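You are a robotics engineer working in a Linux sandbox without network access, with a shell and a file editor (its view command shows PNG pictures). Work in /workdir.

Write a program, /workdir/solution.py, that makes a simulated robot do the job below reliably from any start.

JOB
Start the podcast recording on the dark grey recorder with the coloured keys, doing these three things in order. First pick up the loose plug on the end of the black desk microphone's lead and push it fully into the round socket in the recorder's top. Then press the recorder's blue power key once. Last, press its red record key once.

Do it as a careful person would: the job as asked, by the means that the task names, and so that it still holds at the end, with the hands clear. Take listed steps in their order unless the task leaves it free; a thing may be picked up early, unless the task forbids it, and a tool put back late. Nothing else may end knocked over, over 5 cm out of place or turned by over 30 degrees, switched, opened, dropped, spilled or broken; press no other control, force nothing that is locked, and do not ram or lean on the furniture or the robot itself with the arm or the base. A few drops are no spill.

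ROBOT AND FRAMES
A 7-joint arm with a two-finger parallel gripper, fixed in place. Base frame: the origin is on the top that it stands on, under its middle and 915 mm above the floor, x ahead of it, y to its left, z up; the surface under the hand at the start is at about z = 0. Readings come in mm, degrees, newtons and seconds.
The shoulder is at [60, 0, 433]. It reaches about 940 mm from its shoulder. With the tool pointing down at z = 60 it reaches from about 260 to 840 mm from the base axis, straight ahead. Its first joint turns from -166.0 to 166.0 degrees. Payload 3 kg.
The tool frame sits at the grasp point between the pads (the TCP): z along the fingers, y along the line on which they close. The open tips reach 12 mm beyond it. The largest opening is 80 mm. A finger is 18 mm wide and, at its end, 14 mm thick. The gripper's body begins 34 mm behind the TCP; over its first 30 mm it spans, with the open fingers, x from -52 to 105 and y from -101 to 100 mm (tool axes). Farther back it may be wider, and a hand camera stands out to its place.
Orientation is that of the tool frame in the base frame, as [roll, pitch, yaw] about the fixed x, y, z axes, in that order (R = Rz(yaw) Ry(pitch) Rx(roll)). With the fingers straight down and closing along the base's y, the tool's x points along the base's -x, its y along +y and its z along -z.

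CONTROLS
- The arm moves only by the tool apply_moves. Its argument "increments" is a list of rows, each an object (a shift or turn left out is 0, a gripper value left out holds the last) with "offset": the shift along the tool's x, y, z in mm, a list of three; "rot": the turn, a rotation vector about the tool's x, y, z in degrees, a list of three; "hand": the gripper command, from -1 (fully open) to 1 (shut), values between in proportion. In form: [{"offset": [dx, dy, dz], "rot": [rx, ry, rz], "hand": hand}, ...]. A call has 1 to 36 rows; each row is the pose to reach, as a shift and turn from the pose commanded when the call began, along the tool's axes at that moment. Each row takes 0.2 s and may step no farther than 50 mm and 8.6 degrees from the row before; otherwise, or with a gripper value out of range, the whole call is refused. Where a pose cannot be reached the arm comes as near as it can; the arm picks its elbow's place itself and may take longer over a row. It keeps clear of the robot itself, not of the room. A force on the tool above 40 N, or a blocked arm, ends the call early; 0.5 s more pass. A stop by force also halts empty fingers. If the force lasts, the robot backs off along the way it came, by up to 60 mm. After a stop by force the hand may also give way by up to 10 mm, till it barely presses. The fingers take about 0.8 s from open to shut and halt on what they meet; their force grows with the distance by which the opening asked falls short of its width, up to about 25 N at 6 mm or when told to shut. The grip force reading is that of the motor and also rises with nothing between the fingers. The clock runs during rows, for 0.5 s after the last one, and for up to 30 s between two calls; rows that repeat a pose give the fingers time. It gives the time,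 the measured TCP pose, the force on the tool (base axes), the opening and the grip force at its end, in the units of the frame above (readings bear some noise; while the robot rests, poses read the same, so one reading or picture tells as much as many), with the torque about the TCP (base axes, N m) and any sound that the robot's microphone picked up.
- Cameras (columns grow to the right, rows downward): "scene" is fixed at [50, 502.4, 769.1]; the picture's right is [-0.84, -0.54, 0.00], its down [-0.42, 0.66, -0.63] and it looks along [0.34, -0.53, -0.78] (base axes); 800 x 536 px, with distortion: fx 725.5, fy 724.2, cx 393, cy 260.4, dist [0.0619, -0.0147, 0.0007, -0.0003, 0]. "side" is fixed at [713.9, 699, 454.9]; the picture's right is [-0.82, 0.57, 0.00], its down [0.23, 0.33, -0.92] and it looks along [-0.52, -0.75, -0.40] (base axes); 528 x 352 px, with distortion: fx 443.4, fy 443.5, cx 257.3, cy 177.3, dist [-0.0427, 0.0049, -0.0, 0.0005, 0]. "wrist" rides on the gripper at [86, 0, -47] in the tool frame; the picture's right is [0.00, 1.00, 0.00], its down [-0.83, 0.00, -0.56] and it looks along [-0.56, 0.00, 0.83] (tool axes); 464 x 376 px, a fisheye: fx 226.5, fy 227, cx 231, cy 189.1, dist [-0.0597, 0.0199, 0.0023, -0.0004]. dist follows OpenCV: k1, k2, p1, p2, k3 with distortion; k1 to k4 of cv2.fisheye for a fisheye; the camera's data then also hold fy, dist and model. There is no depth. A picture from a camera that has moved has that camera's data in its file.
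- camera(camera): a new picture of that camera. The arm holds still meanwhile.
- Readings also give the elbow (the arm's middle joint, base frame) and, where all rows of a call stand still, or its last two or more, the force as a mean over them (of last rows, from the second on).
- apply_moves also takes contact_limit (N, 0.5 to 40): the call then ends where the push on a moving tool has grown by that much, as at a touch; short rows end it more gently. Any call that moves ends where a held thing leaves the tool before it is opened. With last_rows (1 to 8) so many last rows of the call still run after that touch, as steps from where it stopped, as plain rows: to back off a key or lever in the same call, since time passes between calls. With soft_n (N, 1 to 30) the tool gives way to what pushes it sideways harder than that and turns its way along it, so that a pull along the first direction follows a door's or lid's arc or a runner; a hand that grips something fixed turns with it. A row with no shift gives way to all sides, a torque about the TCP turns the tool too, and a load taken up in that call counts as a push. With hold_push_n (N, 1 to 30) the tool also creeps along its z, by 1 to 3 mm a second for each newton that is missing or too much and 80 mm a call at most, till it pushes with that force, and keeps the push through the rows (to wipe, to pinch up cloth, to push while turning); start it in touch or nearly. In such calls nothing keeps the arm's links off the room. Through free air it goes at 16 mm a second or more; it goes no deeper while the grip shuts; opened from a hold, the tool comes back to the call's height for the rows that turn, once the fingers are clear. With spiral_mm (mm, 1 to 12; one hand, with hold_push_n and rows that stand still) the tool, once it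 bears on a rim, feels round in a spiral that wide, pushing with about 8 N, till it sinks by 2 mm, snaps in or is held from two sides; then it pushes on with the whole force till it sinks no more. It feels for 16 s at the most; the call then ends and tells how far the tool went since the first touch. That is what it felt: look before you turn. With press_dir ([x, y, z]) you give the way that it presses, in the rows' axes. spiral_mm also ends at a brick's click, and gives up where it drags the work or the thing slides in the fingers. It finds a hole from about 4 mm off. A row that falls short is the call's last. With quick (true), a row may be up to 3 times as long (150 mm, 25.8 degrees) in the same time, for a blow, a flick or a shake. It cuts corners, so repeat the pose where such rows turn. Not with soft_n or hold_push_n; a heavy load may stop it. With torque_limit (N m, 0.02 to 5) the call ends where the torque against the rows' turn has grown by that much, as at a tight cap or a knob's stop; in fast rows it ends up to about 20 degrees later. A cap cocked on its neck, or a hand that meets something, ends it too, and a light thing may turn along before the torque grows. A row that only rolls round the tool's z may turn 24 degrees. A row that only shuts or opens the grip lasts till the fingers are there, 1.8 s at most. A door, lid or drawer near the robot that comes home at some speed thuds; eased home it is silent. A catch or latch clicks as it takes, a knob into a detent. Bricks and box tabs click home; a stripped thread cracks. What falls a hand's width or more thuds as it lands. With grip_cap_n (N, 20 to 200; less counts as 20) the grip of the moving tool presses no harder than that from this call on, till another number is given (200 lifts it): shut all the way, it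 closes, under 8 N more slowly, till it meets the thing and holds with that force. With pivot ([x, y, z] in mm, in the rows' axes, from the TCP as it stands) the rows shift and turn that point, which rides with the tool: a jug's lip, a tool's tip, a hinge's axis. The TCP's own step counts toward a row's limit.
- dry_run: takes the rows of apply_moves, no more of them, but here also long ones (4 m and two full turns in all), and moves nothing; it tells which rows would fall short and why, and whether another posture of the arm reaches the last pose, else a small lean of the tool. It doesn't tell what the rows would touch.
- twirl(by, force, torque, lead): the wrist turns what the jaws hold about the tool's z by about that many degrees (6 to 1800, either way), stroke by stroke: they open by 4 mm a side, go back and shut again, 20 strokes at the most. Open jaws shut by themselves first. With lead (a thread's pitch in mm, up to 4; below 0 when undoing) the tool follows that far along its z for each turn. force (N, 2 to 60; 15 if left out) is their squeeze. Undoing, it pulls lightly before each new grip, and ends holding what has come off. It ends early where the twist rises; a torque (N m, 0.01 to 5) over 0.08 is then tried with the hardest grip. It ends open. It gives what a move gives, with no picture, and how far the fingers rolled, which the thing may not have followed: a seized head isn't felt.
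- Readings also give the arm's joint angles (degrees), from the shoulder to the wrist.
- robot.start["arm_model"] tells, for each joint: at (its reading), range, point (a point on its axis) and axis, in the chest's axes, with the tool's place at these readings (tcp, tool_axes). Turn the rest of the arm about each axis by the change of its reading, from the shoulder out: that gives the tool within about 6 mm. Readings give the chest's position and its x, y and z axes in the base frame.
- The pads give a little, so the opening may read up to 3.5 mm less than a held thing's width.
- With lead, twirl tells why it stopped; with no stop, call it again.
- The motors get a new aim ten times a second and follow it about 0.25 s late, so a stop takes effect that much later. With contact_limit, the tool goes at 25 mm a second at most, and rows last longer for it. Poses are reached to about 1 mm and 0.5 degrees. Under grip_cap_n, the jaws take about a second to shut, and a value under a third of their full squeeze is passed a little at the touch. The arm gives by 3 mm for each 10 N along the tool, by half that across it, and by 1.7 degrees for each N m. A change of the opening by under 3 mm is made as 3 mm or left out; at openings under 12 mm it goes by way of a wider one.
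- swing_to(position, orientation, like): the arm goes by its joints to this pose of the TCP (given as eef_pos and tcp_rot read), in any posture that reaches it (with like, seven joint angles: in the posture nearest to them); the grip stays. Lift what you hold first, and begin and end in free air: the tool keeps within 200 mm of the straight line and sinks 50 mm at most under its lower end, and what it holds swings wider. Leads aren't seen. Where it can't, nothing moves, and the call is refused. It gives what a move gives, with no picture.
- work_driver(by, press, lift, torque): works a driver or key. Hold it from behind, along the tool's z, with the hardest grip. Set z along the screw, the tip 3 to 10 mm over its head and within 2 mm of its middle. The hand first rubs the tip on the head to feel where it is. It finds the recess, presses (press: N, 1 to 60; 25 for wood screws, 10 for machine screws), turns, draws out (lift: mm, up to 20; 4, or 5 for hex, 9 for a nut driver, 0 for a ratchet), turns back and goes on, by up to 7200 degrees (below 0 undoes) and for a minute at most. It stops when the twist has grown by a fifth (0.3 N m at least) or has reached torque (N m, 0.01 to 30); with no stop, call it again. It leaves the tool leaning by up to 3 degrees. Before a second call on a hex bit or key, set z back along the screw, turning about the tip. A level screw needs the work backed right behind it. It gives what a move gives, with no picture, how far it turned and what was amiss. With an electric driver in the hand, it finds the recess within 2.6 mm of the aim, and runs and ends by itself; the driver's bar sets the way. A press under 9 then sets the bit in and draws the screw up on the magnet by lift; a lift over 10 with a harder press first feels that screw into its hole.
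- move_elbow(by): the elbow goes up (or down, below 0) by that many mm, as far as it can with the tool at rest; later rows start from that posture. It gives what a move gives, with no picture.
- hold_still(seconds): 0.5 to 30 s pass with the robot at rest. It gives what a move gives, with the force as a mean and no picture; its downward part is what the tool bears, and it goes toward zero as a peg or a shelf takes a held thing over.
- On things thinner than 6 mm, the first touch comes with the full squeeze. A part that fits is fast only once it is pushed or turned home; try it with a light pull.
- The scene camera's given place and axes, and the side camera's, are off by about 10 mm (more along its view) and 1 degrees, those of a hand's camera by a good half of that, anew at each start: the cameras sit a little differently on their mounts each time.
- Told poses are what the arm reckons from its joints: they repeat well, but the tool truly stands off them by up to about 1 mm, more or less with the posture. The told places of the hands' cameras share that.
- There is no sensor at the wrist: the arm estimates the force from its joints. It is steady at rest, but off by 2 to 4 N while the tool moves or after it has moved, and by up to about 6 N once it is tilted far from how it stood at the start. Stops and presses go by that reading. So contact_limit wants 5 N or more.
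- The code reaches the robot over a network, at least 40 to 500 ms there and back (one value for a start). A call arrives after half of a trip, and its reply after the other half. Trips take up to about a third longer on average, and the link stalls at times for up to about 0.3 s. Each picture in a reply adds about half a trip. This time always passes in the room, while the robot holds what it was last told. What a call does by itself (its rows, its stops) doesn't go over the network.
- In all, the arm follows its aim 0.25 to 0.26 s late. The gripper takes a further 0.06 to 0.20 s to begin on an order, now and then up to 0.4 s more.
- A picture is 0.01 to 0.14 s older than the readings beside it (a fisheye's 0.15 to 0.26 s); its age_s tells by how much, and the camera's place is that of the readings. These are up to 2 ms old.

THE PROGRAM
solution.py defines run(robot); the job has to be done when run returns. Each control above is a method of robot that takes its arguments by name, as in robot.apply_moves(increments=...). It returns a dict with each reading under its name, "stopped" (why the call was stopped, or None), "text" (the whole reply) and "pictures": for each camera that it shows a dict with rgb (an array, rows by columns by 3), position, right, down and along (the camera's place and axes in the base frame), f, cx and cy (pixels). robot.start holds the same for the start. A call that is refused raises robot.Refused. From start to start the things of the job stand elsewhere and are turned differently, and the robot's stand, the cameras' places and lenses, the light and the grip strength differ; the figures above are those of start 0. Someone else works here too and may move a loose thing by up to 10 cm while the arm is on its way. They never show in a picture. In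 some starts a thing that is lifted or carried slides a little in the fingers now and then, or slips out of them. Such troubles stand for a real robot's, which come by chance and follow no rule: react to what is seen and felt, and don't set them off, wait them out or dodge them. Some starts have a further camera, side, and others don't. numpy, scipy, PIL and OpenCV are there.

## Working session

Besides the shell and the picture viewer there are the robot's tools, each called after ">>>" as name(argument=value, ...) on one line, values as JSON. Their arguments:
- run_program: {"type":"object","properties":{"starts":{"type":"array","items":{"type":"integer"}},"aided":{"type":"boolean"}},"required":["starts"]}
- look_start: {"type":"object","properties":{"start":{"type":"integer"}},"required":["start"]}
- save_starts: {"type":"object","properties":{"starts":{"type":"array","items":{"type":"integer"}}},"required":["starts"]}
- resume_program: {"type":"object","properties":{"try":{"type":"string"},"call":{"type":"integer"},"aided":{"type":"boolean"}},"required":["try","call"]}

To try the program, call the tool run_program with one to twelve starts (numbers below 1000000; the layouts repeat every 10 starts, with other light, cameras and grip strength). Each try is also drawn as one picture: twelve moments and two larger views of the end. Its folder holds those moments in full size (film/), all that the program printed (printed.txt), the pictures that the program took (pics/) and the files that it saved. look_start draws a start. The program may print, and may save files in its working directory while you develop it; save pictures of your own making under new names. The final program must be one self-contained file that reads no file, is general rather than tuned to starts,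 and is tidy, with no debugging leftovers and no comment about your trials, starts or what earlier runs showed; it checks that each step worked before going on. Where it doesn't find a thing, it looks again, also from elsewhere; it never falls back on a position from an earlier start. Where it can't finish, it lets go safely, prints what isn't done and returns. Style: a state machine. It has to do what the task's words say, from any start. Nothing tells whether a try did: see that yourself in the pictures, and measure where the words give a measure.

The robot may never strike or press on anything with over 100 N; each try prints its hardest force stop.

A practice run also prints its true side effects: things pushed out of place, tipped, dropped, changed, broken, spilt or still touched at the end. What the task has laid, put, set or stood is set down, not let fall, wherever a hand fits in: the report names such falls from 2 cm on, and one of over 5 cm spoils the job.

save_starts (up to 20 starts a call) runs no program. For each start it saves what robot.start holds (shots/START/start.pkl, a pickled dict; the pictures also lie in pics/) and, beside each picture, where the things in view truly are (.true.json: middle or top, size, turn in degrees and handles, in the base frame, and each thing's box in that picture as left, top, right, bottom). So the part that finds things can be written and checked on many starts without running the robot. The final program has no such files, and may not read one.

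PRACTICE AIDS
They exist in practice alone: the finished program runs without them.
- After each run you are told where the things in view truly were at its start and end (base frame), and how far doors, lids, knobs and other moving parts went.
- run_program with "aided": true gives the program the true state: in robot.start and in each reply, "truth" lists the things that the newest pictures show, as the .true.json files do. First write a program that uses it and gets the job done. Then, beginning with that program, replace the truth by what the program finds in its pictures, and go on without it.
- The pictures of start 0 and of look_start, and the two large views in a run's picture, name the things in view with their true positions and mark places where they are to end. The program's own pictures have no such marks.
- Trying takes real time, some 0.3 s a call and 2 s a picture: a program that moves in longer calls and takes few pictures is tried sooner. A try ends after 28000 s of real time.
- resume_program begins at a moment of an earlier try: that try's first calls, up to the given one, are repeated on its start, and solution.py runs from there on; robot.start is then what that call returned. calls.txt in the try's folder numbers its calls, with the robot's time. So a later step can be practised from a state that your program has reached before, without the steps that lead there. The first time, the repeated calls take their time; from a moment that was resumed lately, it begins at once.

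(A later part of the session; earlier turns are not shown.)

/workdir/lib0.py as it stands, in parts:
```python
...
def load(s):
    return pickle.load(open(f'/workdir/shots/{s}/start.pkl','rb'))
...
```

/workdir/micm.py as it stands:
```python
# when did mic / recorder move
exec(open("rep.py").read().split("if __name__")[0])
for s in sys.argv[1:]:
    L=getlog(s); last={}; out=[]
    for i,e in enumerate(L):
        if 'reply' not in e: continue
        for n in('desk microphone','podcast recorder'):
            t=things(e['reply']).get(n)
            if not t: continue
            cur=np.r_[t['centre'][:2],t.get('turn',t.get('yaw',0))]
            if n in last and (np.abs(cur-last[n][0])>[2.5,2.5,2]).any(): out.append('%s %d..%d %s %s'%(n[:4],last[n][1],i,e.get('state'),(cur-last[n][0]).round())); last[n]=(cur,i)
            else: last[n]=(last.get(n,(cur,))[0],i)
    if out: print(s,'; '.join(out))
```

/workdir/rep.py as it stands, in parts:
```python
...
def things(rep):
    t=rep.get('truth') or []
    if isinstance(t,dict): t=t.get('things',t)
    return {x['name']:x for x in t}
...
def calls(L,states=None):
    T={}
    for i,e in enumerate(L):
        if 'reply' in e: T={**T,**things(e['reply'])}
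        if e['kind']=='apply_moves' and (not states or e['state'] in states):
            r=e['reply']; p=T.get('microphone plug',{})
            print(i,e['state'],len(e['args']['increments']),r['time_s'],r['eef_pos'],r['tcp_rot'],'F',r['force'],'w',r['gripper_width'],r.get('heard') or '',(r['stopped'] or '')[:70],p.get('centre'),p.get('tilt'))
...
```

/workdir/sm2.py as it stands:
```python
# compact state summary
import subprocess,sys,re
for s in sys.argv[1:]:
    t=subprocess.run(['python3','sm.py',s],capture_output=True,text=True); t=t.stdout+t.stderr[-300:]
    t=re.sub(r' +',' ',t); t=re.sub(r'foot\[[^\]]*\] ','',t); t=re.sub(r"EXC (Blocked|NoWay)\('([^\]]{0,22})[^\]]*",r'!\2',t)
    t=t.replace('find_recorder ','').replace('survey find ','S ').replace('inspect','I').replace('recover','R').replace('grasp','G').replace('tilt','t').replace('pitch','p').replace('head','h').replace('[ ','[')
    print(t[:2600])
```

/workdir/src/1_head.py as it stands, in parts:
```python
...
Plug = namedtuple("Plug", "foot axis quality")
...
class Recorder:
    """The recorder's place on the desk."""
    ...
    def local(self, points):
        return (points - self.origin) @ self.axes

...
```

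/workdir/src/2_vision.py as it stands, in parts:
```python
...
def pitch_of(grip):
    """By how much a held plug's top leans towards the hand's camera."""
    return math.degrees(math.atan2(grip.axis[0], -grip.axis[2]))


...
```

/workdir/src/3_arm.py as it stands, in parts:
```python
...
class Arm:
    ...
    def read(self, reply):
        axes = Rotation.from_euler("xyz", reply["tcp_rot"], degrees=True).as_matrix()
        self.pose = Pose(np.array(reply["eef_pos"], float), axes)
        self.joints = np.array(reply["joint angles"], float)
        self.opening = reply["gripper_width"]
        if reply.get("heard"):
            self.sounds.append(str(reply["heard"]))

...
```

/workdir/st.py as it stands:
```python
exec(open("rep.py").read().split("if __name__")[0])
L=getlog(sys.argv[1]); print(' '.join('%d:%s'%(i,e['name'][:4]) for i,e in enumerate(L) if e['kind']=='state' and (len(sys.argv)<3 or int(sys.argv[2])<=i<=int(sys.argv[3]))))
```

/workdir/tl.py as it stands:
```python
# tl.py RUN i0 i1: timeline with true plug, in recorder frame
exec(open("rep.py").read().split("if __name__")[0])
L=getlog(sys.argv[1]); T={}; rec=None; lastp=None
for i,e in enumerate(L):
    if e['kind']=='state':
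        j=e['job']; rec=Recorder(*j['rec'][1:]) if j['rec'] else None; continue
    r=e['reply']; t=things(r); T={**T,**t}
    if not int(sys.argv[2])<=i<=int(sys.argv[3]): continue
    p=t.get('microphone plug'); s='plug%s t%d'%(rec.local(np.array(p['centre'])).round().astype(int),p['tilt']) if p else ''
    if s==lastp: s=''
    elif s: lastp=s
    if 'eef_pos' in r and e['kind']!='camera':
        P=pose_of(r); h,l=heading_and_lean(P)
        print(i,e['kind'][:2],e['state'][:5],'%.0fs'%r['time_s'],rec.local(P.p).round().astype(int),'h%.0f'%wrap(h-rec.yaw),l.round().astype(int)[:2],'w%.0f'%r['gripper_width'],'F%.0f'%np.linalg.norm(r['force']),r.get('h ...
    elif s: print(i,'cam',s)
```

```bash
cd /workdir; python3 sm2.py 120 122 125; python3 micm.py 120 122 125; python3 st.py 120 0 200; python3 tl.py 120 52 125
```

```text
120 survey find{15s} I[q0.79 at[41 -218 25] t0/1 err[-0.8 -0.5 0.8]] G[p15 h-50] lift[p10 q0.85 err[-2. -1.7 0.4] t0/5] carry aim[p14 q0.59 err[1. -0.3 -0.7] t15/14] insert[z54 t0] R[at[-90 56 79] t0] set_down survey find{10s} I I[q0.83 at[26 -144 10] t90/89 err[0.1 -0.9 -0.3]] G[p90 h153] lift[p89 q0.55 err[-1.7 -0.6 -0.2] t90/89] carry aim[p100 q0.79 err[4. -0.9 1.9] t91/100] insert[z81 t91] set_down survey find{12s} I[q0.82 at[19 -132 10] t90/91 err[-0.8 0. 0.1]] G[!stopped in row 6: the ] R[at[10 -146 10] t90] survey find{11s} I[q0.92 at[9 -147 10] t90/90 err[-0.7 -0.5 -0.3]] G[p90 h151] lift[p93 q0.47 err[-2.6 1.1 1.4] t106/93] carry aim[p107 q0.83 err[-3.7 1.1 1. ] t106/107] insert[z81 t106] set_down survey find{12s} I[q0.84 at[22 -162 10] t90/92 err[-0.9 -0.1 0.7]] G[p90 h156] lift[p88 q0.40 err[-1.7 -1.1 -0.8] t90/89] carry aim[p88 q0.40 err[-1.6 -0.9 -1.2] t89/88] aim[p95 q0.89 err[3.1 -0.4 0.2] t89/95] insert[z80 t89] set_down survey find{14s}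 I I I I I survey survey survey survey find{13s} I I I I I I I survey survey find{12s} I I I I I survey find{12s} I I I I survey find{12s} I I I I I survey find{13s} I I I I give_up

122 survey find{15s} I[q1.00 at[100 -203 25] t0/1 err[0.2 -0.6 0.2]] G[p-5 h-175] lift[p-9 q1.00 err[0.1 -0.6 -0.1] t4/5] carry aim[p0 q0.52 err[3.4 -0.1 -4.4] t2/1] insert[z61 t6] R[at[-93 42 86] t6] set_down survey find{10s} I[q1.00 at[123 -196 27] t23/22 err[-0. -0. -0.6]] G[p-15 h177] lift[p-19 q1.00 err[0.3 -0.4 -0.8] t26/26] carry aim[p-20 q0.86 err[0.2 0.5 -1.2] t19/20] insert[z45 t1 snap] release check power[click] check record[click] check finish

125 survey find{14s} I[q0.84 at[129 -361 25] t3/3 err[0.8 -0.9 0.7]] G[p15 h136] lift[p15 q0.92 err[0.2 0.4 -0.1] t3/3] carry aim[p15 q0.92 err[0.3 -0.1 -0.2] t15/15] insert[z50 t48] R[at[-83 65 75] t48] I I survey find{9s} I I I I I survey find{9s} I I I I[q0.00 at[-83 66 75] t48/0 err[-2.5 12.5 4. ]] G I I survey find{10s} I[q0.00 at[-83 66 75] t48/0 err[-2.6 12.2 4. ]] G I I I[q0.00 at[-83 66 75] t48/0 err[-2.6 12.2 4. ]] G I I survey find{10s} I I I I I survey find{10s} I I[q0.67 at[-83 65 75] t48/46 err[0.9 -0.7 -1. ]] G[p45 h60] lift[p51 q0.64 err[1.2 0.7 1.1] t48/53] carry aim[p48 q0.72 err[-0.1 -0.4 1.3] t46/48] insert[z45 t2 snap] release check power[click] check record[click] check finish

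120 podc 137..138 set_down [ 10. -14.   6.]; podc 238..239 set_down [  9. -10.   4.]; desk 284..286 carry [-2. 15. 30.]
2:find 17:surv 18:find 32:insp 42:gras 45:lift 48:carr 51:aim 59:inse 61:reco 69:set_ 84:surv 85:find 97:insp 112:insp 122:gras 125:lift 128:carr 131:aim 132:inse 140:set_ 156:surv 157:find 171:insp 180:gras 182:reco 198:surv 199:find
52 ap inser 78s [-89  54 117] h-10 [ 0 14] w18 F2   plug[-90  54 108] t1
53 ap inser 80s [-90  54  99] h-10 [ 0 14] w18 F3   plug[-91  54  89] t1
54 ap inser 83s [-90  54  90] h-10 [ 0 14] w18 F1  stopped in row 11: the force on the tool plug[-91  55  81] t1
55 ap inser 84s [-90  54  90] h-10 [ 0 14] w40 F2   plug[-89  56  80] t3
56 ap inser 86s [-90  54  90] h-10 [ 0 14] w40 F2   
57 ap inser 87s [-90  54 115] h-10 [ 0 15] w40 F3   plug[-91  56  80] t2
58 ap inser 89s [-91  54 117] h-10 [ 0 14] w5 F4   plug[-90  56  79] t0
60 ap recov 90s [-91  54 117] h-10 [ 0 14] w5 F4   
62 ap set_d 92s [-42  41 138] h-10 [ 0 15] w5 F3   plug[-37  36 102] t13
63 ap set_d 94s [ 23  25 194] h-10 [0 0] w5 F3   plug[ 19  22 157] t8
64 ap set_d 99s [  53 -208  111] h-50 [-1 15] w5 F2   plug[  58 -215   75] t15
65 ap set_d 100s [  52 -207   81] h-50 [-1 15] w5 F1   plug[  57 -213   45] t14
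66 ap set_d 105s [  52 -206   64] h-50 [-1 15] w5 F2   plug[  57 -213   27] t14
67 ap set_d 107s [  52 -206   64] h-50 [-1 15] w80 F2   plug[  71 -193   26] t29
68 ap set_d 110s [  26 -176  163] h-50 [-1 15] w80 F2   plug[  44 -164  121] t26
70 sw surve 112s [  68 -134  284] h-70 [ 0 20] w80 F2   plug[  27 -144   10] t90
72 sw surve 114s [ 74 -53 295] h4 [ 0 25] w80 F1   
76 sw surve 116s [ 63 -91 168] h40 [0 0] w80 F2   
78 sw surve 118s [  7  33 167] h34 [ 0 15] w80 F3   
80 sw surve 122s [-38 -55 168] h-118 [0 0] w80 F2   
86 sw inspe 138s [   7 -221  169] h5 [ 0 30] w80 F2   plug[  26 -144   10] t90
87 ap inspe 139s [   6 -222  162] h5 [ 0 30] w80 F3   
89 ap inspe 140s [   6 -222  169] h5 [ 0 30] w80 F2   
90 sw inspe 142s [  61 -221  170] h-5 [0 0] w80 F1   
91 ap inspe 144s [  62 -220  134] h-5 [0 0] w80 F3   
93 ap inspe 145s [  61 -220  170] h-5 [0 0] w80 F2   
94 sw inspe 148s [  43 -198  170] h85 [0 0] w80 F1   
95 ap inspe 149s [  43 -198  134] h85 [0 0] w80 F1   
98 ap inspe 154s [  44 -198  171] h85 [0 0] w80 F1   
99 sw inspe 157s [  -8 -140  169] h-7 [ 0 30] w80 F1   
100 ap inspe 158s [  -9 -139  145] h-7 [ 0 30] w80 F1   
102 ap inspe 159s [  -9 -140  170] h-7 [ 0 30] w80 F1   
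103 sw inspe 161s [  45 -152  170] h-21 [0 0] w80 F2   
104 ap inspe 162s [  45 -151  119] h-21 [0 0] w80 F2   
106 ap inspe 164s [  46 -151  170] h-21 [0 0] w80 F1   
107 sw inspe 167s [  34 -125  170] h69 [0 0] w80 F1   
108 ap inspe 168s [  34 -125  120] h69 [0 0] w80 F2   
113 ap grasp 175s [  34 -125  170] h69 [0 0] w80 F1   
114 sw grasp 177s [  20 -139  170] h153 [0 0] w80 F2   
115 ap grasp 179s [  19 -141  104] h153 [0 1] w80 F1   
117 ap grasp 180s [  19 -141  104] h153 [0 1] w40 F1   
118 ap grasp 182s [  20 -140   29] h153 [0 1] w40 F2   plug[  26 -143   10] t90
119 ap grasp 184s [  20 -140   29] h153 [0 1] w26 F2   plug[  27 -144   10] t90
120 ap grasp 185s [  19 -140   14] h153 [0 1] w26 F1   plug[  26 -144   10] t90
121 ap grasp 187s [  19 -140   14] h153 [0 1] w18 F1   plug[  27 -144    9] t90
123 ap lift 188s [  41 -128   64] h153 [0 1] w18 F1   plug[  48 -132   59] t90
```

```bash
cd /workdir; cat > t50.py <<'E'
exec(open("rep.py").read().split("if __name__")[0])
import glob,os
ins=[]
for d in sorted(glob.glob('runs/0*')):
    if not os.path.exists(d+'/log.pkl') or int(d[5:8])<int(sys.argv[1]): continue
    L=pickle.load(open(d+'/log.pkl','rb'))
    for i,e in enumerate(L):
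        if e['kind']!='state': continue
        j=e['job']
        if e['name'] in('set_down','fetch'):
            rec=Recorder(*j['rec'][1:]); calls=[c for c in L[max(i-6,0):i] if c['kind']=='apply_moves' and c['state']==e['name']]
            k=[n for n,c in enumerate(calls) if c['reply']['gripper_width']>70]
            if not k or k[0]==0: continue
            f=lambda c:(lambda p:'%s t%d'%(rec.local(np.array(p['centre'])).round().astype(int),p['tilt']) if p else '?')(things(c['reply']).get('microphone plug'))
            print(d[5:],i,e['name'],'w%.0f'%calls[k[0]-1]['reply']['gripper_width'],'lih%.0f'%j.get('lead_in_hand',0),f(calls[k[0]-1]),'>',f(calls[k[0]]),'>',f(calls[-1]))
        if e['name']=='insert' and abs(pitch_of(Plug(*j['grip'])))>42: ins.append((d[-1],round(pitch_of(Plug(*j['grip']))),e['next']))
    del L
print(sorted(ins))
E
python3 t50.py 12
```

```text
013_start70 123 set_down w5 lih48 [  78 -259   27] t15 > [  82 -259   27] t19 > [  82 -259   27] t19
013_start72 54 set_down w5 lih10 [  88 -216   26] t10 > [  74 -227   26] t31 > [  94 -218   27] t13
013_start75 51 set_down w4 lih-45 [ 151 -373   32] t20 > [ 136 -365   26] t6 > [ 136 -365   26] t6
013_start75 372 set_down w5 lih-32 [ 175 -390   26] t10 > [ 173 -389   26] t10 > [ 173 -389   26] t10
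014_start77 53 set_down w4 lih54 [  34 -225   26] t12 > [  36 -230   26] t7 > [  36 -230   26] t7
014_start77 389 set_down w17 lih41 [  89 -258   23] t52 > [  87 -257   24] t48 > [  87 -257   24] t48
014_start78 99 set_down w5 lih-32 [-100 -227   27] t9 > [ -99 -227   26] t8 > [ -99 -227   26] t8
014_start78 148 set_down w4 lih-42 [-104 -237   26] t7 > [-107 -235   25] t1 > [-107 -235   25] t1
014_start79 74 set_down w4 lih47 [-89 -19  69] t10 > [-87 -26  69] t9 > [-87 -26  69] t9
014_start82 153 fetch w4 lih-28 [ -37 -179   26] t8 > [ -37 -180   25] t0 > [ -37 -180   25] t0
015_start83 117 set_down w4 lih-26 [ -90 -240   27] t21 > [ -95 -240   27] t16 > [ -95 -240   27] t16
015_start87 91 set_down w5 lih42 [  50 -227   29] t19 > [  51 -232   26] t7 > [  51 -232   26] t7
015_start87 235 set_down w18 lih54 [  60 -236   28] t29 > [  67 -229   27] t17 > [  67 -229   27] t17
015_start92 88 set_down w5 lih-50 [ 123 -226   25] t3 > [ 122 -227   25] t0 > [ 122 -227   25] t0
015_start92 136 set_down w5 lih-43 [ 132 -228   25] t0 > [ 132 -228   25] t0 > [ 132 -228   25] t0
015_start92 221 set_down w10 lih-17 [ 158 -234   30] t1 > [ 156 -234   25] t0 > [ 156 -234   25] t0
015_start92 274 set_down w5 lih-19 [ 165 -237   25] t3 > [ 165 -235   25] t1 > [ 165 -235   25] t1
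021_start120 69 set_down w5 lih58 [  57 -213   27] t14 > [  71 -193   26] t29 > [  44 -164  121] t26
021_start120 140 set_down w18 lih-133 [  40 -137   13] t82 > [  36 -112   19] t66 > [  34 -112   10] t90
021_start120 241 set_down w18 lih-143 [  26 -144   12] t106 > [  43 -124   12] t106 > [  35 -147   10] t90
021_start120 306 set_down w18 lih-146 [  19 -158    9] t90 > [  -2 -183    9] t90 > [  18 -216   93] t71
021_start122 71 set_down w5 lih-44 [ 118 -195   26] t14 > [ 124 -196   27] t23 > [ 124 -196   27] t23
[('0', 47, 'rock'), ('0', 95, 'set_down'), ('0', 100, 'set_down'), ('0', 107, 'set_down'), ('5', 48, 'release'), ('6', 53, 'rock'), ('6', 63, 'release'), ('7', 50, 'rock'), ('7', 61, 'rock'), ('7', 61, 'rock'), ('7', 66, 'rock'), ('7', 86, 'release')]
```

```bash
cd /workdir && ls && wc -l src/* && cat build.sh && cat src/4_job.py
```

```text
build.sh
camlib.py
dev
ed.py
gd.py
held.pkl
ins.pkl
ins.py
lb.py
lib0.py
micm.py
mkheld.py
mkins.py
mkset.py
mont.py
o1.txt
o2.txt
pics
pv.py
rep.py
runs
sets.pkl
shots
sm.py
sm2.py
solution.py
src
src_v1
src_v2
src_v3
src_v4
src_v5
st.py
start0
t1.py
t10.py
t11.py
t12.py
t13.py
t14.py
t15.py
t16.py
t17.py
t18.py
t19.py
t2.py
t20.py
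t21.py
t22.py
t23.py
t24.py
t25.py
t26.py
t27.py
t28.py
t29.py
t3.py
t30.py
t31.py
t32.py
t33.py
t34.py
t35.py
t36.py
t37.py
t38.py
t39.py
t4.py
t40.py
t41.py
t42.py
t43.py
t44.py
t45.py
t46.py
t47.py
t48.py
t49.py
t5.py
t50.py
t6.py
t7.py
t8.py
t9.py
tl.py
view
  149 src/1_head.py
  457 src/2_vision.py
  351 src/3_arm.py
  494 src/4_job.py
 1451 total
#!/bin/bash
cd /workdir
cat src/1_head.py > solution.py; printf '\n\n' >> solution.py; cat src/2_vision.py src/3_arm.py src/4_job.py >> solution.py
if [ -n "$1" ]; then cat dev/helpers.py dev/harness.py >> solution.py; fi
if [ -n "$2" ]; then cat dev/$2.py >> solution.py; fi
python3 -c "import ast;ast.parse(open('solution.py').read())"


# --------------------------------------------------------------------------------------------- job

class Job:
    """A state machine: each state does one step, checks it, and returns the state that comes next."""

    STEPS = {"plug": "plug in the microphone", "power": "press the power key", "record": "press the record key"}
    MOST_VISITS = defaultdict(lambda: 15, inspect_plug=40, aim=25, press_power=6, press_record=6)
    # Where the hand's camera looks in the recorder's frame, with its heading, distance and tilt.
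    OVERVIEWS = (((60, -110, 0), -90, 370, 20), ((70, -50, 0), -15, 380, 25))
    CLOSE_VIEWS = (((40, -110, KEY_Z), 20, 205, 0), ((10, 35, KEY_Z), 15, 200, 15), ((-25, -30, KEY_Z), -140, 205, 0))
    # The scores from which a measured plug is worth another look, and from which it is taken to be there.
    LIKELY, SURE = 1.05, 1.33
    CARRY_RADIUS = 215.0
    # Seen from the recorder, the lead should leave the seated plug towards the back, away from the keys.
    LEAD_AT_SOCKET = 40.0

    def __init__(self, robot):
        self.arm = Arm(robot)
        self.eyes = Eyes(robot, self.arm)
        self.planner = Planner(self.arm, robot.start)
        self.views = [self.eyes.view(camera, picture) for camera, picture in robot.start["pictures"].items()]
        self.visits = Counter()
        self.done = set()
        self.candidates = []
        self.searched = []
        self.plug = None
        self.lead = None
        self.grip = None
        self.lead_in_hand = 0.0
        self.picked_at = None
        self.misses = 0
        self.doubts = 0
        self.sounds_before = 0

    @property
    def recorder(self):
        return self.planner.recorder

    @property
    def microphone(self):
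        return self.planner.microphone

    def run(self):
        state = self.find_recorder
        while state is not None:
            self.visits[state] += 1
            if self.visits[state] > self.MOST_VISITS[state.__name__]:
                state = self.give_up
            try:
                state = state()
            except Blocked as reason:
                print(f"Interrupted in {state.__name__}: {reason}")
                state = self.recover

    # Looking

    def look_at(self, point, heading, distance, tilt=0.0):
        """Take a wrist picture with a point in its middle, from about this heading."""
        options = []
        for aside, farther in itertools.product((0, 20, -20, 45, -45, 90, -90, 135, -135), (0, 60, 130)):
            axes = hand_axes(heading + aside, tilt)
            eye = point - (distance + farther) * axes @ self.eyes.mount.R[:, 2]
            pose = within_reach(Pose(eye - axes @ self.eyes.mount.p, axes), point)
            here = self.arm.pose
            same = np.linalg.norm(pose.p - here.p) < 40 and angle_between(pose.R[:, 1], here.R[:, 1]) < 15
            options.append((abs(aside) / 5 + farther / 10 + 20 * same, [pose]))
        self.planner.go(options)
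        return self.eyes.look()

    def sight_keys(self, view):
        """The recorder's rough place in a view and the pixels of its keys, or None."""
        guess = spot_recorder(view, self.recorder.origin, 350) or self.recorder
        pixels = measure_keys(view, guess)
        return (guess, pixels) if len(pixels) >= 3 else None

    def track_recorder(self, view):
        """Measure the recorder's place anew; returns whether it has moved, or None if it isn't seen."""
        sighting = self.sight_keys(view)
        if sighting is None:
            return None
        recorder, _, misfit = fit_recorder([(view, sighting[1])], sighting[0], self.eyes.errors)
        if misfit > 2:
            return None
        moved = (np.linalg.norm(recorder.point(*KEYS_MIDDLE) - self.recorder.point(*KEYS_MIDDLE)) > 2.5
                 or abs(wrap(recorder.yaw - self.recorder.yaw)) > 1.5)
        if moved:
            self.planner.recorder = recorder
        return moved

    def locate_microphone(self, views):
        place, score = find_microphone(views, self.recorder, self.recorder.origin, 400)
        self.planner.microphone = place if score > 1.2 else self.microphone

    def microphone_moved(self, views):
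        """Whether the microphone shows much better somewhere else than where it was."""
        here, around = (find_microphone(views, self.recorder, self.microphone, half)[1] for half in (16, 128))
        return around > here + 0.8

    def times_searched(self, plug):
        return sum(np.linalg.norm(middle_of(plug) - place) < 40 for place in self.searched)

    def loose_in_socket(self):
        return Plug(self.recorder.point(*SOCKET, LOOSE_Z), UP, 0)

    # Handling the plug

    def foot_height(self):
        return (self.arm.pose.p + self.arm.pose.R @ self.grip.foot)[2]

    def socket_heading(self):
        return self.recorder.yaw + np.clip(self.LEAD_AT_SOCKET - self.lead_in_hand, -10, 70)

    def stand_off(self):
        """The pose from which the held plug shows against a bare part of the panel, with the keys in view."""
        heading = self.socket_heading()
        return Pose(self.recorder.point(-31, 40, 110) + 41 * level(heading), hand_axes(heading))

    def carry_to(self, goal):
        """Carry the plug round the microphone, high enough for the lead to clear the recorder but stay slack."""
        start, microphone = self.arm.pose, self.microphone
        first, last = bearing_of(start.p - microphone), bearing_of(goal.p - microphone)
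        back = bearing_of(self.recorder.point(-10, 38, 0) - microphone)
        h0, h1 = heading_and_lean(start)[0], heading_and_lean(goal)[0]
        options = []
        for wider, lower in itertools.product((0, 30, 60), (0, 35, 70)):
            poses = []
            for share in np.linspace(0, 1, 7):
                bearing = first + share * (wrap(last - first) - 10)
                height = np.interp(wrap(bearing - back), (-10, 20, 45, 100), (170, 235, 245, 185))
                place = microphone + (self.CARRY_RADIUS + wider) * level(bearing)
                poses.append(within_reach(Pose(at_height(place, max(height - lower, 150)),
                                               hand_axes(h0 + share * (h1 - h0)))))
            options.append((wider / 5 + lower / 7, poses + [goal]))
        self.arm.move(*self.planner.go_straight(options)[1:], step=25)

    def push_home(self, spiral):
        """Push the plug down, feeling for the hole; returns whether it has snapped in."""
        self.arm.call([self.arm.pose] * 5, hold_push_n=24, spiral_mm=spiral, press_dir=(-UP @ self.arm.pose.R).tolist())
        return self.arm.heard("snap", self.sounds_before)

    def leave_plug(self):
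        """Open the fingers and draw them up and back, away from the lead."""
        self.arm.grip(FULL_OPENING)
        start = self.arm.pose
        back = -unit(start.R[:, 0] * [1, 1, 0])
        steps = (14 * UP + 6 * back, 40 * UP + 40 * back, 100 * UP + 40 * back)
        self.arm.move(*(within_reach(shifted(start, step)) for step in steps), step=12)

    def ways_in(self, plug, ways, floor):
        """The options for taking hold, from ways of holding that are each a drawback, a side and a pitch."""
        approach = plug.axis if plug.axis[2] > 0.7 else UP
        poses = [(drawback, grasp_pose(plug, toward, pitch, floor)) for drawback, toward, pitch in ways]
        return [(drawback, [within_reach(shifted(pose, 90 * approach)), shifted(pose, 15 * approach), pose])
                for drawback, pose in poses if pose is not None and self.planner.room_for(pose, 28) > 0]

    def close_in(self, over, around, widths):
        """Come down with the widest of these openings that there is room for, and shut the fingers."""
        self.arm.grip(next((width for width in widths if self.planner.room_for(over, width) > 3), 28))
        self.arm.move(over, step=15, tolerance=1.2)
        self.arm.grip(26)
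        self.arm.move(around, step=5)
        self.arm.grip(0)
        self.picked_at = self.arm.pose

    def slackened(self, pose, rise, most):
        """The pose raised, and brought nearer to the microphone by so much at most, so that the lead stays slack."""
        out = (pose.p - self.microphone) * [1, 1, 0]
        return shifted(pose, rise * UP - np.clip(np.linalg.norm(out) - self.CARRY_RADIUS, 0, most) * unit(out))

    def put_down(self, down):
        """Bring the hand to the pose in which what it holds rests, or else lower it where it is, and let go."""
        start, over = self.arm.pose, within_reach(shifted(down, 45 * UP))
        with contextlib.suppress(Blocked):
            if np.linalg.norm((down.p - start.p)[:2]) > 45:
                if self.recorder.local(start.p)[1] > -RECORDER_HALF[1] - 20:
                    self.arm.move(within_reach(self.slackened(start, max(140 - start.p[2], 0), 50)), step=12)
                    self.carry_to(over)
                else:
                    self.arm.move(within_reach(self.slackened(start, 30, 15)), step=12)
                    self.planner.go_straight([(0, [over])])
                self.arm.move(shifted(down, 15 * UP), step=10)
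        floors = self.recorder.floor_under(np.array([self.arm.pose.p, down.p]))
        drop = (self.arm.pose.p[2] - floors[0]) - (down.p[2] - floors[1]) + 2
        self.arm.call([shifted(self.arm.pose, -share * drop * UP) for share in np.linspace(0, 1, 21)[1:]],
                      contact_limit=7)
        self.leave_plug()

    def put_back(self):
        """Set the plug down about where it was picked up, allowing for how far it has slid out of the fingers."""
        hang = HANG if self.arm.holds_lead() else -(self.picked_at.R @ self.grip.foot)[2]
        self.put_down(self.slackened(self.picked_at, max(self.plug.foot[2] + hang - self.picked_at.p[2], 0), 15))

    def press(self, name):
        """Press a key once with the shut fingertips."""
        tries = self.visits[getattr(self, f"press_{name}")] - 1
        spot = self.recorder.key(name) + (6 * level(self.recorder.yaw - 90 * tries) if tries > 1 else 0)
        options = []
        for heading, tilt in itertools.product((-60, -40, -20, -85, -120, -140, 0, 40), (0, 12, 22, 32)):
            axes = hand_axes(self.recorder.yaw + heading, tilt)
            touch = Pose(spot - axes @ [-9 if tilt else 0, 0, 12], axes)
            options.append((abs(heading + 55) / 10 + abs(tilt - 12) / 4,
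                            [within_reach(shifted(touch, 110 * UP)), shifted(touch, 40 * UP), touch]))
        self.arm.grip(0)
        _, near, touch = self.planner.go(options)
        moved = self.track_recorder(self.eyes.look())
        if moved is None or moved:
            return self.check
        self.arm.move(near, shifted(touch, 12 * UP), step=20, tolerance=1)
        since = len(self.arm.sounds)
        heights = (*np.linspace(11.4, -7.8, 33), -7.8, 5, 15)
        self.arm.call([shifted(touch, height * UP) for height in heights], contact_limit=11 + 2 * tries, last_rows=2)
        if self.arm.heard("click", since):
            self.done.add(name)
        self.arm.move(near)
        return self.check

    # States

    def find_recorder(self):
        self.views = self.views or self.eyes.look_from_afar() + [self.eyes.look()]
        self.planner.recorder = next(filter(None, map(spot_recorder, self.views)), None)
        if self.recorder is None:
            sweep = (30, 30, -90, -30, 60)[self.visits[self.find_recorder] % 5 - 1]
            bearing = bearing_of(self.arm.pose.p - SHOULDER) + sweep
            lookout = Pose(at_height(SHOULDER + 400 * level(bearing), 300), hand_axes(bearing + 180))
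            self.arm.move(raised(self.arm.pose, 280), lookout, contact_limit=12)
            self.views = []
            return self.find_recorder
        front = self.recorder.point(0, -110, max(self.arm.pose.p[2], 280))
        self.arm.move(raised(self.arm.pose, 280), within_reach(Pose(front, self.arm.pose.R)))
        return self.survey

    def survey(self):
        """Measure the recorder's place and the cameras' errors from several sides, and find the microphone."""
        views, sightings, self.views = self.views, [], []
        aside = (0, 20, -20)[(self.visits[self.survey] - 1) % 3]
        self.arm.grip(FULL_OPENING)
        for lookouts in (self.OVERVIEWS, self.CLOSE_VIEWS):
            for point, heading, distance, tilt in lookouts:
                view = self.look_at(self.recorder.point(*point), self.recorder.yaw + heading + aside, distance, tilt)
                views.append(view)
                sighting = self.sight_keys(view)
                if sighting:
                    self.planner.recorder = sighting[0]
                    sightings.append((view, sighting[1]))
            views += self.eyes.look_from_afar()
            self.locate_microphone(views)
        if not sightings:
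            return self.find_recorder
        recorder, errors, misfit = fit_recorder(sightings, self.recorder, self.eyes.errors, ["wrist"])
        if len(sightings) < 3 or misfit > 1.5:
            return self.survey
        for view in views:
            sighting = view.tool is None and self.sight_keys(view)
            if sighting:
                _, errors, _ = fit_recorder(sightings + [(view, sighting[1])], recorder, errors, [view.camera])
        self.planner.recorder, self.planner.desk, self.eyes.errors = recorder, self.planner.desk or recorder, errors
        for view in views:
            view.correct(errors.get(view.camera, np.zeros(6)))
        self.locate_microphone(views)
        if self.microphone is None:
            return self.survey
        if "plug" in self.done:
            return self.check
        self.views = views
        return self.find_plug

    def find_plug(self):
        """List the likeliest places of the plug, with those last that have been searched in vain."""
        axes = sum(resting_axes(), [])
        plugs = plug_candidates(self.views, self.recorder, self.microphone, self.microphone, LEAD_LENGTH, axes, 6)
        plugs.sort(key=self.times_searched)
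        self.candidates, self.views = self.candidates[:1] + plugs[:3], []
        return self.inspect_plug

    def inspect_plug(self):
        """Look closely at the likeliest place, and measure the plug and its lead if they are there."""
        if not self.candidates:
            return self.survey
        guess = self.candidates.pop(0)
        aside = (0, 45, -45)[self.times_searched(guess) % 3]
        middle = middle_of(guess)
        self.searched.append(middle)
        toward = bearing_of(self.microphone - middle)
        lookouts = ((bearing_of(SHOULDER - middle), 220, 30), (toward - 50, 190, 0), (toward + 40, 190, 0))
        self.arm.grip(FULL_OPENING)
        try:
            views = [self.look_at(middle, heading + aside, distance, tilt) for heading, distance, tilt in lookouts]
        except NoWay:
            return self.inspect_plug
        score, plug = measure_plug(views, self.recorder, self.microphone, middle)
        if score < self.SURE and np.linalg.norm(middle_of(self.loose_in_socket()) - middle) < 60 \
                and sum(socket_filled(view, self.recorder) for view in views) >= 2:
            plug = self.loose_in_socket()
        elif score < self.SURE or np.linalg.norm(middle_of(plug) - middle) > 45:
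            if score > self.LIKELY and self.times_searched(plug) < 2:
                self.candidates.insert(0, plug)
            return self.inspect_plug
        self.plug, self.lead, self.searched = plug, trace_lead(views, plug, self.recorder, 180)[0], []
        return self.survey if self.microphone_moved(views + self.eyes.look_from_afar()) else self.grasp

    def grasp(self):
        """Take the plug so that the fingers miss the bend of its lead, and the lead doesn't hide it from the camera."""
        plug = self.plug
        near, far = lead_bearings(plug, self.lead)
        standing = plug.axis[2] > 0.7
        ways = [(pitch / 5, -UP, pitch) for pitch in (15, 30, 45, 55, 62, 68, 75, 82, 90)]
        for aside, pitch in itertools.product(range(-50, 51, 10) if standing else (), (15, 25, 5, 35, -5, -15)):
            low, high = sorted([-aside, wrap(far - near) - aside])
            in_the_way = max(abs(aside) - 25, 0) / 3 + max(20 - max(low, -high), 0) / 5
            ways.append((in_the_way + abs(pitch - 15) / 4, level(near + aside), pitch))
        self.candidates = [plug]
        try:
            _, over, around = self.planner.go(self.ways_in(plug, ways, self.recorder.floor_under(plug.foot)))
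            if darkness(self.eyes.look(), PLUG, plug.foot, plug.axis, 2) < 0.25:
                return self.inspect_plug
            self.close_in(over, around, (60, 45) if standing else (40,))
        except NoWay:
            return self.fetch
        if not self.arm.holds_plug():
            self.leave_plug()
            return self.inspect_plug
        self.misses, self.planner.leash = 0, LEASH
        self.grip = Plug((plug.foot - self.picked_at.p) @ self.picked_at.R, plug.axis @ self.picked_at.R, 0)
        bend = (self.lead[20] - plug.foot) @ self.picked_at.R @ turn([0, -pitch_of(self.grip), 0])
        self.lead_in_hand = -bearing_of(bend)
        return self.lift

    def fetch(self):
        """The hand can't take the plug where it is: pinch its lead, and lay it down in the open."""
        options = []
        for index, sense in itertools.product(range(5, len(self.lead) - 1, 4), (1, -1)):
            along = sense * unit(self.lead[index + 1] - self.lead[index - 1])
            piece = Plug(self.lead[index] - GRIP_HEIGHT * along, along, 0)
            ways = [(index / 2 + abs(pitch - 90) / 5, -UP, pitch) for pitch in (90, 75, 60, 105, 120)]
            options += self.ways_in(piece, ways, self.recorder.floor_under(self.lead[index]) - 1)
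        _, over, around = self.planner.go(options)
        self.close_in(over, around, (30,))
        if not self.arm.holds_lead():
            self.leave_plug()
            return self.inspect_plug
        self.planner.leash = LEASH + 15 - 4 * np.linalg.norm(self.lead - around.p, axis=1).argmin()
        was = at_height(middle_of(self.plug), self.recorder.floor_under(around.p))
        options = []
        for x, y, aside in itertools.product((-30, 30, 90), (-180, -230), (0, 30, -30, 60, -60, 90, -90)):
            place = self.recorder.point(x, y, 0)
            room = min(box_distance(place, *STAND) - 50, np.linalg.norm((place - SHOULDER)[:2]) - 260,
                       np.linalg.norm(place - was) + 30, 130)
            swing = turn([0, 0, bearing_of(place - self.microphone) - bearing_of(was - self.microphone) + aside])
            options.append((abs(aside) / 6 - room / 4, [Pose(place + swing @ (around.p - was), swing @ around.R)]))
        (down,), _ = self.planner.choose(options, self.planner.any_way)
        self.put_down(down)
        self.candidates = [Plug(at_height(down.p, 0), UP, 0)]
        return self.inspect_plug

    def lift(self):
        self.arm.move(within_reach(self.slackened(self.arm.pose, 50, 25)), step=12)
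        self.grip = fit_held_plug(self.eyes.look(), self.grip)
        return self.carry if self.arm.holds_plug() else self.recover

    def carry(self):
        self.carry_to(self.stand_off())
        return self.aim if self.arm.holds_plug() else self.recover

    def aim(self):
        """Measure once more where the recorder is and how the plug sits in the fingers."""
        self.planner.go_straight([(0, [self.stand_off()])])
        view = self.eyes.look()
        moved = self.track_recorder(view)
        if moved is None:
            self.arm.move(within_reach(Pose(self.recorder.point(-10, -20, 170), hand_axes(self.recorder.yaw + 10))))
            moved = self.track_recorder(self.eyes.look())
        if moved is None:
            return self.set_down
        if moved:
            self.arm.move(raised(self.arm.pose, 150))
            return self.aim
        self.grip = fit_held_plug(view, self.grip)
        return self.insert

    def insert(self):
        options = []
        for aside, slant in itertools.product((0, -20, 20, -45, 40, 60, -70, 80, 100), (0, -4, -8)):
            axes = hand_axes(self.socket_heading() + aside, pitch_of(self.grip) + slant)
            seated = Pose(self.recorder.point(*SOCKET, SEAT_Z) - axes @ self.grip.foot, axes)
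            options.append((abs(aside) / 5 - slant, [shifted(seated, rise * UP) for rise in (38, 20, 0)]))
        try:
            _, above, _ = self.planner.go_straight(options)
        except NoWay:
            return self.set_down
        self.arm.move(above, step=9, tolerance=0.8)
        self.sounds_before = len(self.arm.sounds)
        if self.push_home(5 if self.misses == 0 else 8):
            return self.release
        if not self.arm.holds_plug():
            return self.recover
        return self.rock if self.foot_height() < RIM_Z - 4 else self.withdraw

    def rock(self):
        """The plug is in the socket's mouth but jams: rock it, pushing at each slant, and go on where it gives."""
        slant, targets = 0, [-6, 6, -12, 12]
        for _ in range(5):
            target, height = targets.pop(0), self.foot_height()
            mouth = self.recorder.point(*SOCKET, RIM_Z - 4)
            swings = np.linspace(0, target - slant, math.ceil(abs(target - slant) / 2) + 1)[1:]
            self.arm.call([turned_about(self.arm.pose, mouth, [0, swing, 0]) for swing in swings])
            slant = target
            if self.push_home(1):
                return self.release
            if not self.arm.holds_plug():
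                return self.recover
            if self.foot_height() < height - 1.5 and abs(slant) < 15:
                targets = [slant + math.copysign(6, slant)] + [other for other in targets if other * slant < 0]
            if not targets:
                break
        return self.withdraw

    def withdraw(self):
        self.misses += 1
        self.arm.move(shifted(self.arm.pose, (RIM_Z + 22 - self.foot_height()) * UP), step=8)
        if not self.arm.holds_plug():
            return self.recover
        return self.aim if self.misses < 3 else self.set_down

    def set_down(self):
        """Put the plug back where it was, to take it anew."""
        self.put_back()
        return self.survey

    def release(self):
        self.done.add("plug")
        self.sounds_before, self.doubts = len(self.arm.sounds), 0
        self.leave_plug()
        return self.check

    def check(self):
        """See that the plug sits in the socket, and where the recorder and the microphone are now."""
        aside = (0, 30, -30)[(self.visits[self.check] - 1) % 3]
        self.arm.grip(FULL_OPENING)
        view = self.look_at(self.recorder.point(-30, 20, 70), self.recorder.yaw - 70 + aside, 200)
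        if self.track_recorder(view) is None or self.microphone_moved([view] + self.eyes.look_from_afar()):
            return self.survey
        self.doubts = 0 if socket_filled(view, self.recorder) else self.doubts + 1
        if self.arm.heard("pop", self.sounds_before) or self.doubts == 2:
            self.done.discard("plug")
            self.candidates = [self.loose_in_socket()]
            return self.survey
        if self.doubts:
            return self.check
        if "power" not in self.done:
            return self.press_power
        return self.press_record if "record" not in self.done else self.finish

    def press_power(self):
        return self.press("power")

    def press_record(self):
        return self.press("record")

    def recover(self):
        """Get clear after a move was cut short or the plug was lost, and take stock."""
        if self.recorder is None:
            return self.find_recorder
        carrying = self.arm.hand == 1 and "plug" not in self.done
        if carrying:
            self.arm.call([self.arm.pose] * 4)
            if self.arm.holds_plug():
                self.arm.move(within_reach(shifted(self.arm.pose, 30 * UP)), step=10)
                return self.carry if self.visits[self.recover] % 2 else self.set_down
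            if self.arm.holds_lead():
                return self.set_down
            self.arm.grip(FULL_OPENING)
            self.candidates = [Plug(at_height(self.arm.pose.p, self.recorder.floor_under(self.arm.pose.p)), UP, 0)]
        self.arm.move(raised(self.arm.pose, TRAVEL_HEIGHTS[0]), step=15)
        return self.inspect_plug if carrying else self.survey

    def finish(self):
        self.look_at(self.recorder.point(0, -20, PANEL_Z), self.recorder.yaw - 70, 280, 10)
        print("The microphone is plugged in, and the power key and the record key have each been pressed once.")

    def give_up(self):
        with contextlib.suppress(Blocked):
            if self.arm.holds_plug():
                self.put_back()
        with contextlib.suppress(Blocked):
            self.arm.move(raised(self.arm.pose, TRAVEL_HEIGHTS[0]), step=15)
        left = [text for step, text in self.STEPS.items() if step not in self.done]
        print("Not done: " + ", ".join(left or ["check the result and move clear"]) + ".")


def run(robot):
    Job(robot).run()
```

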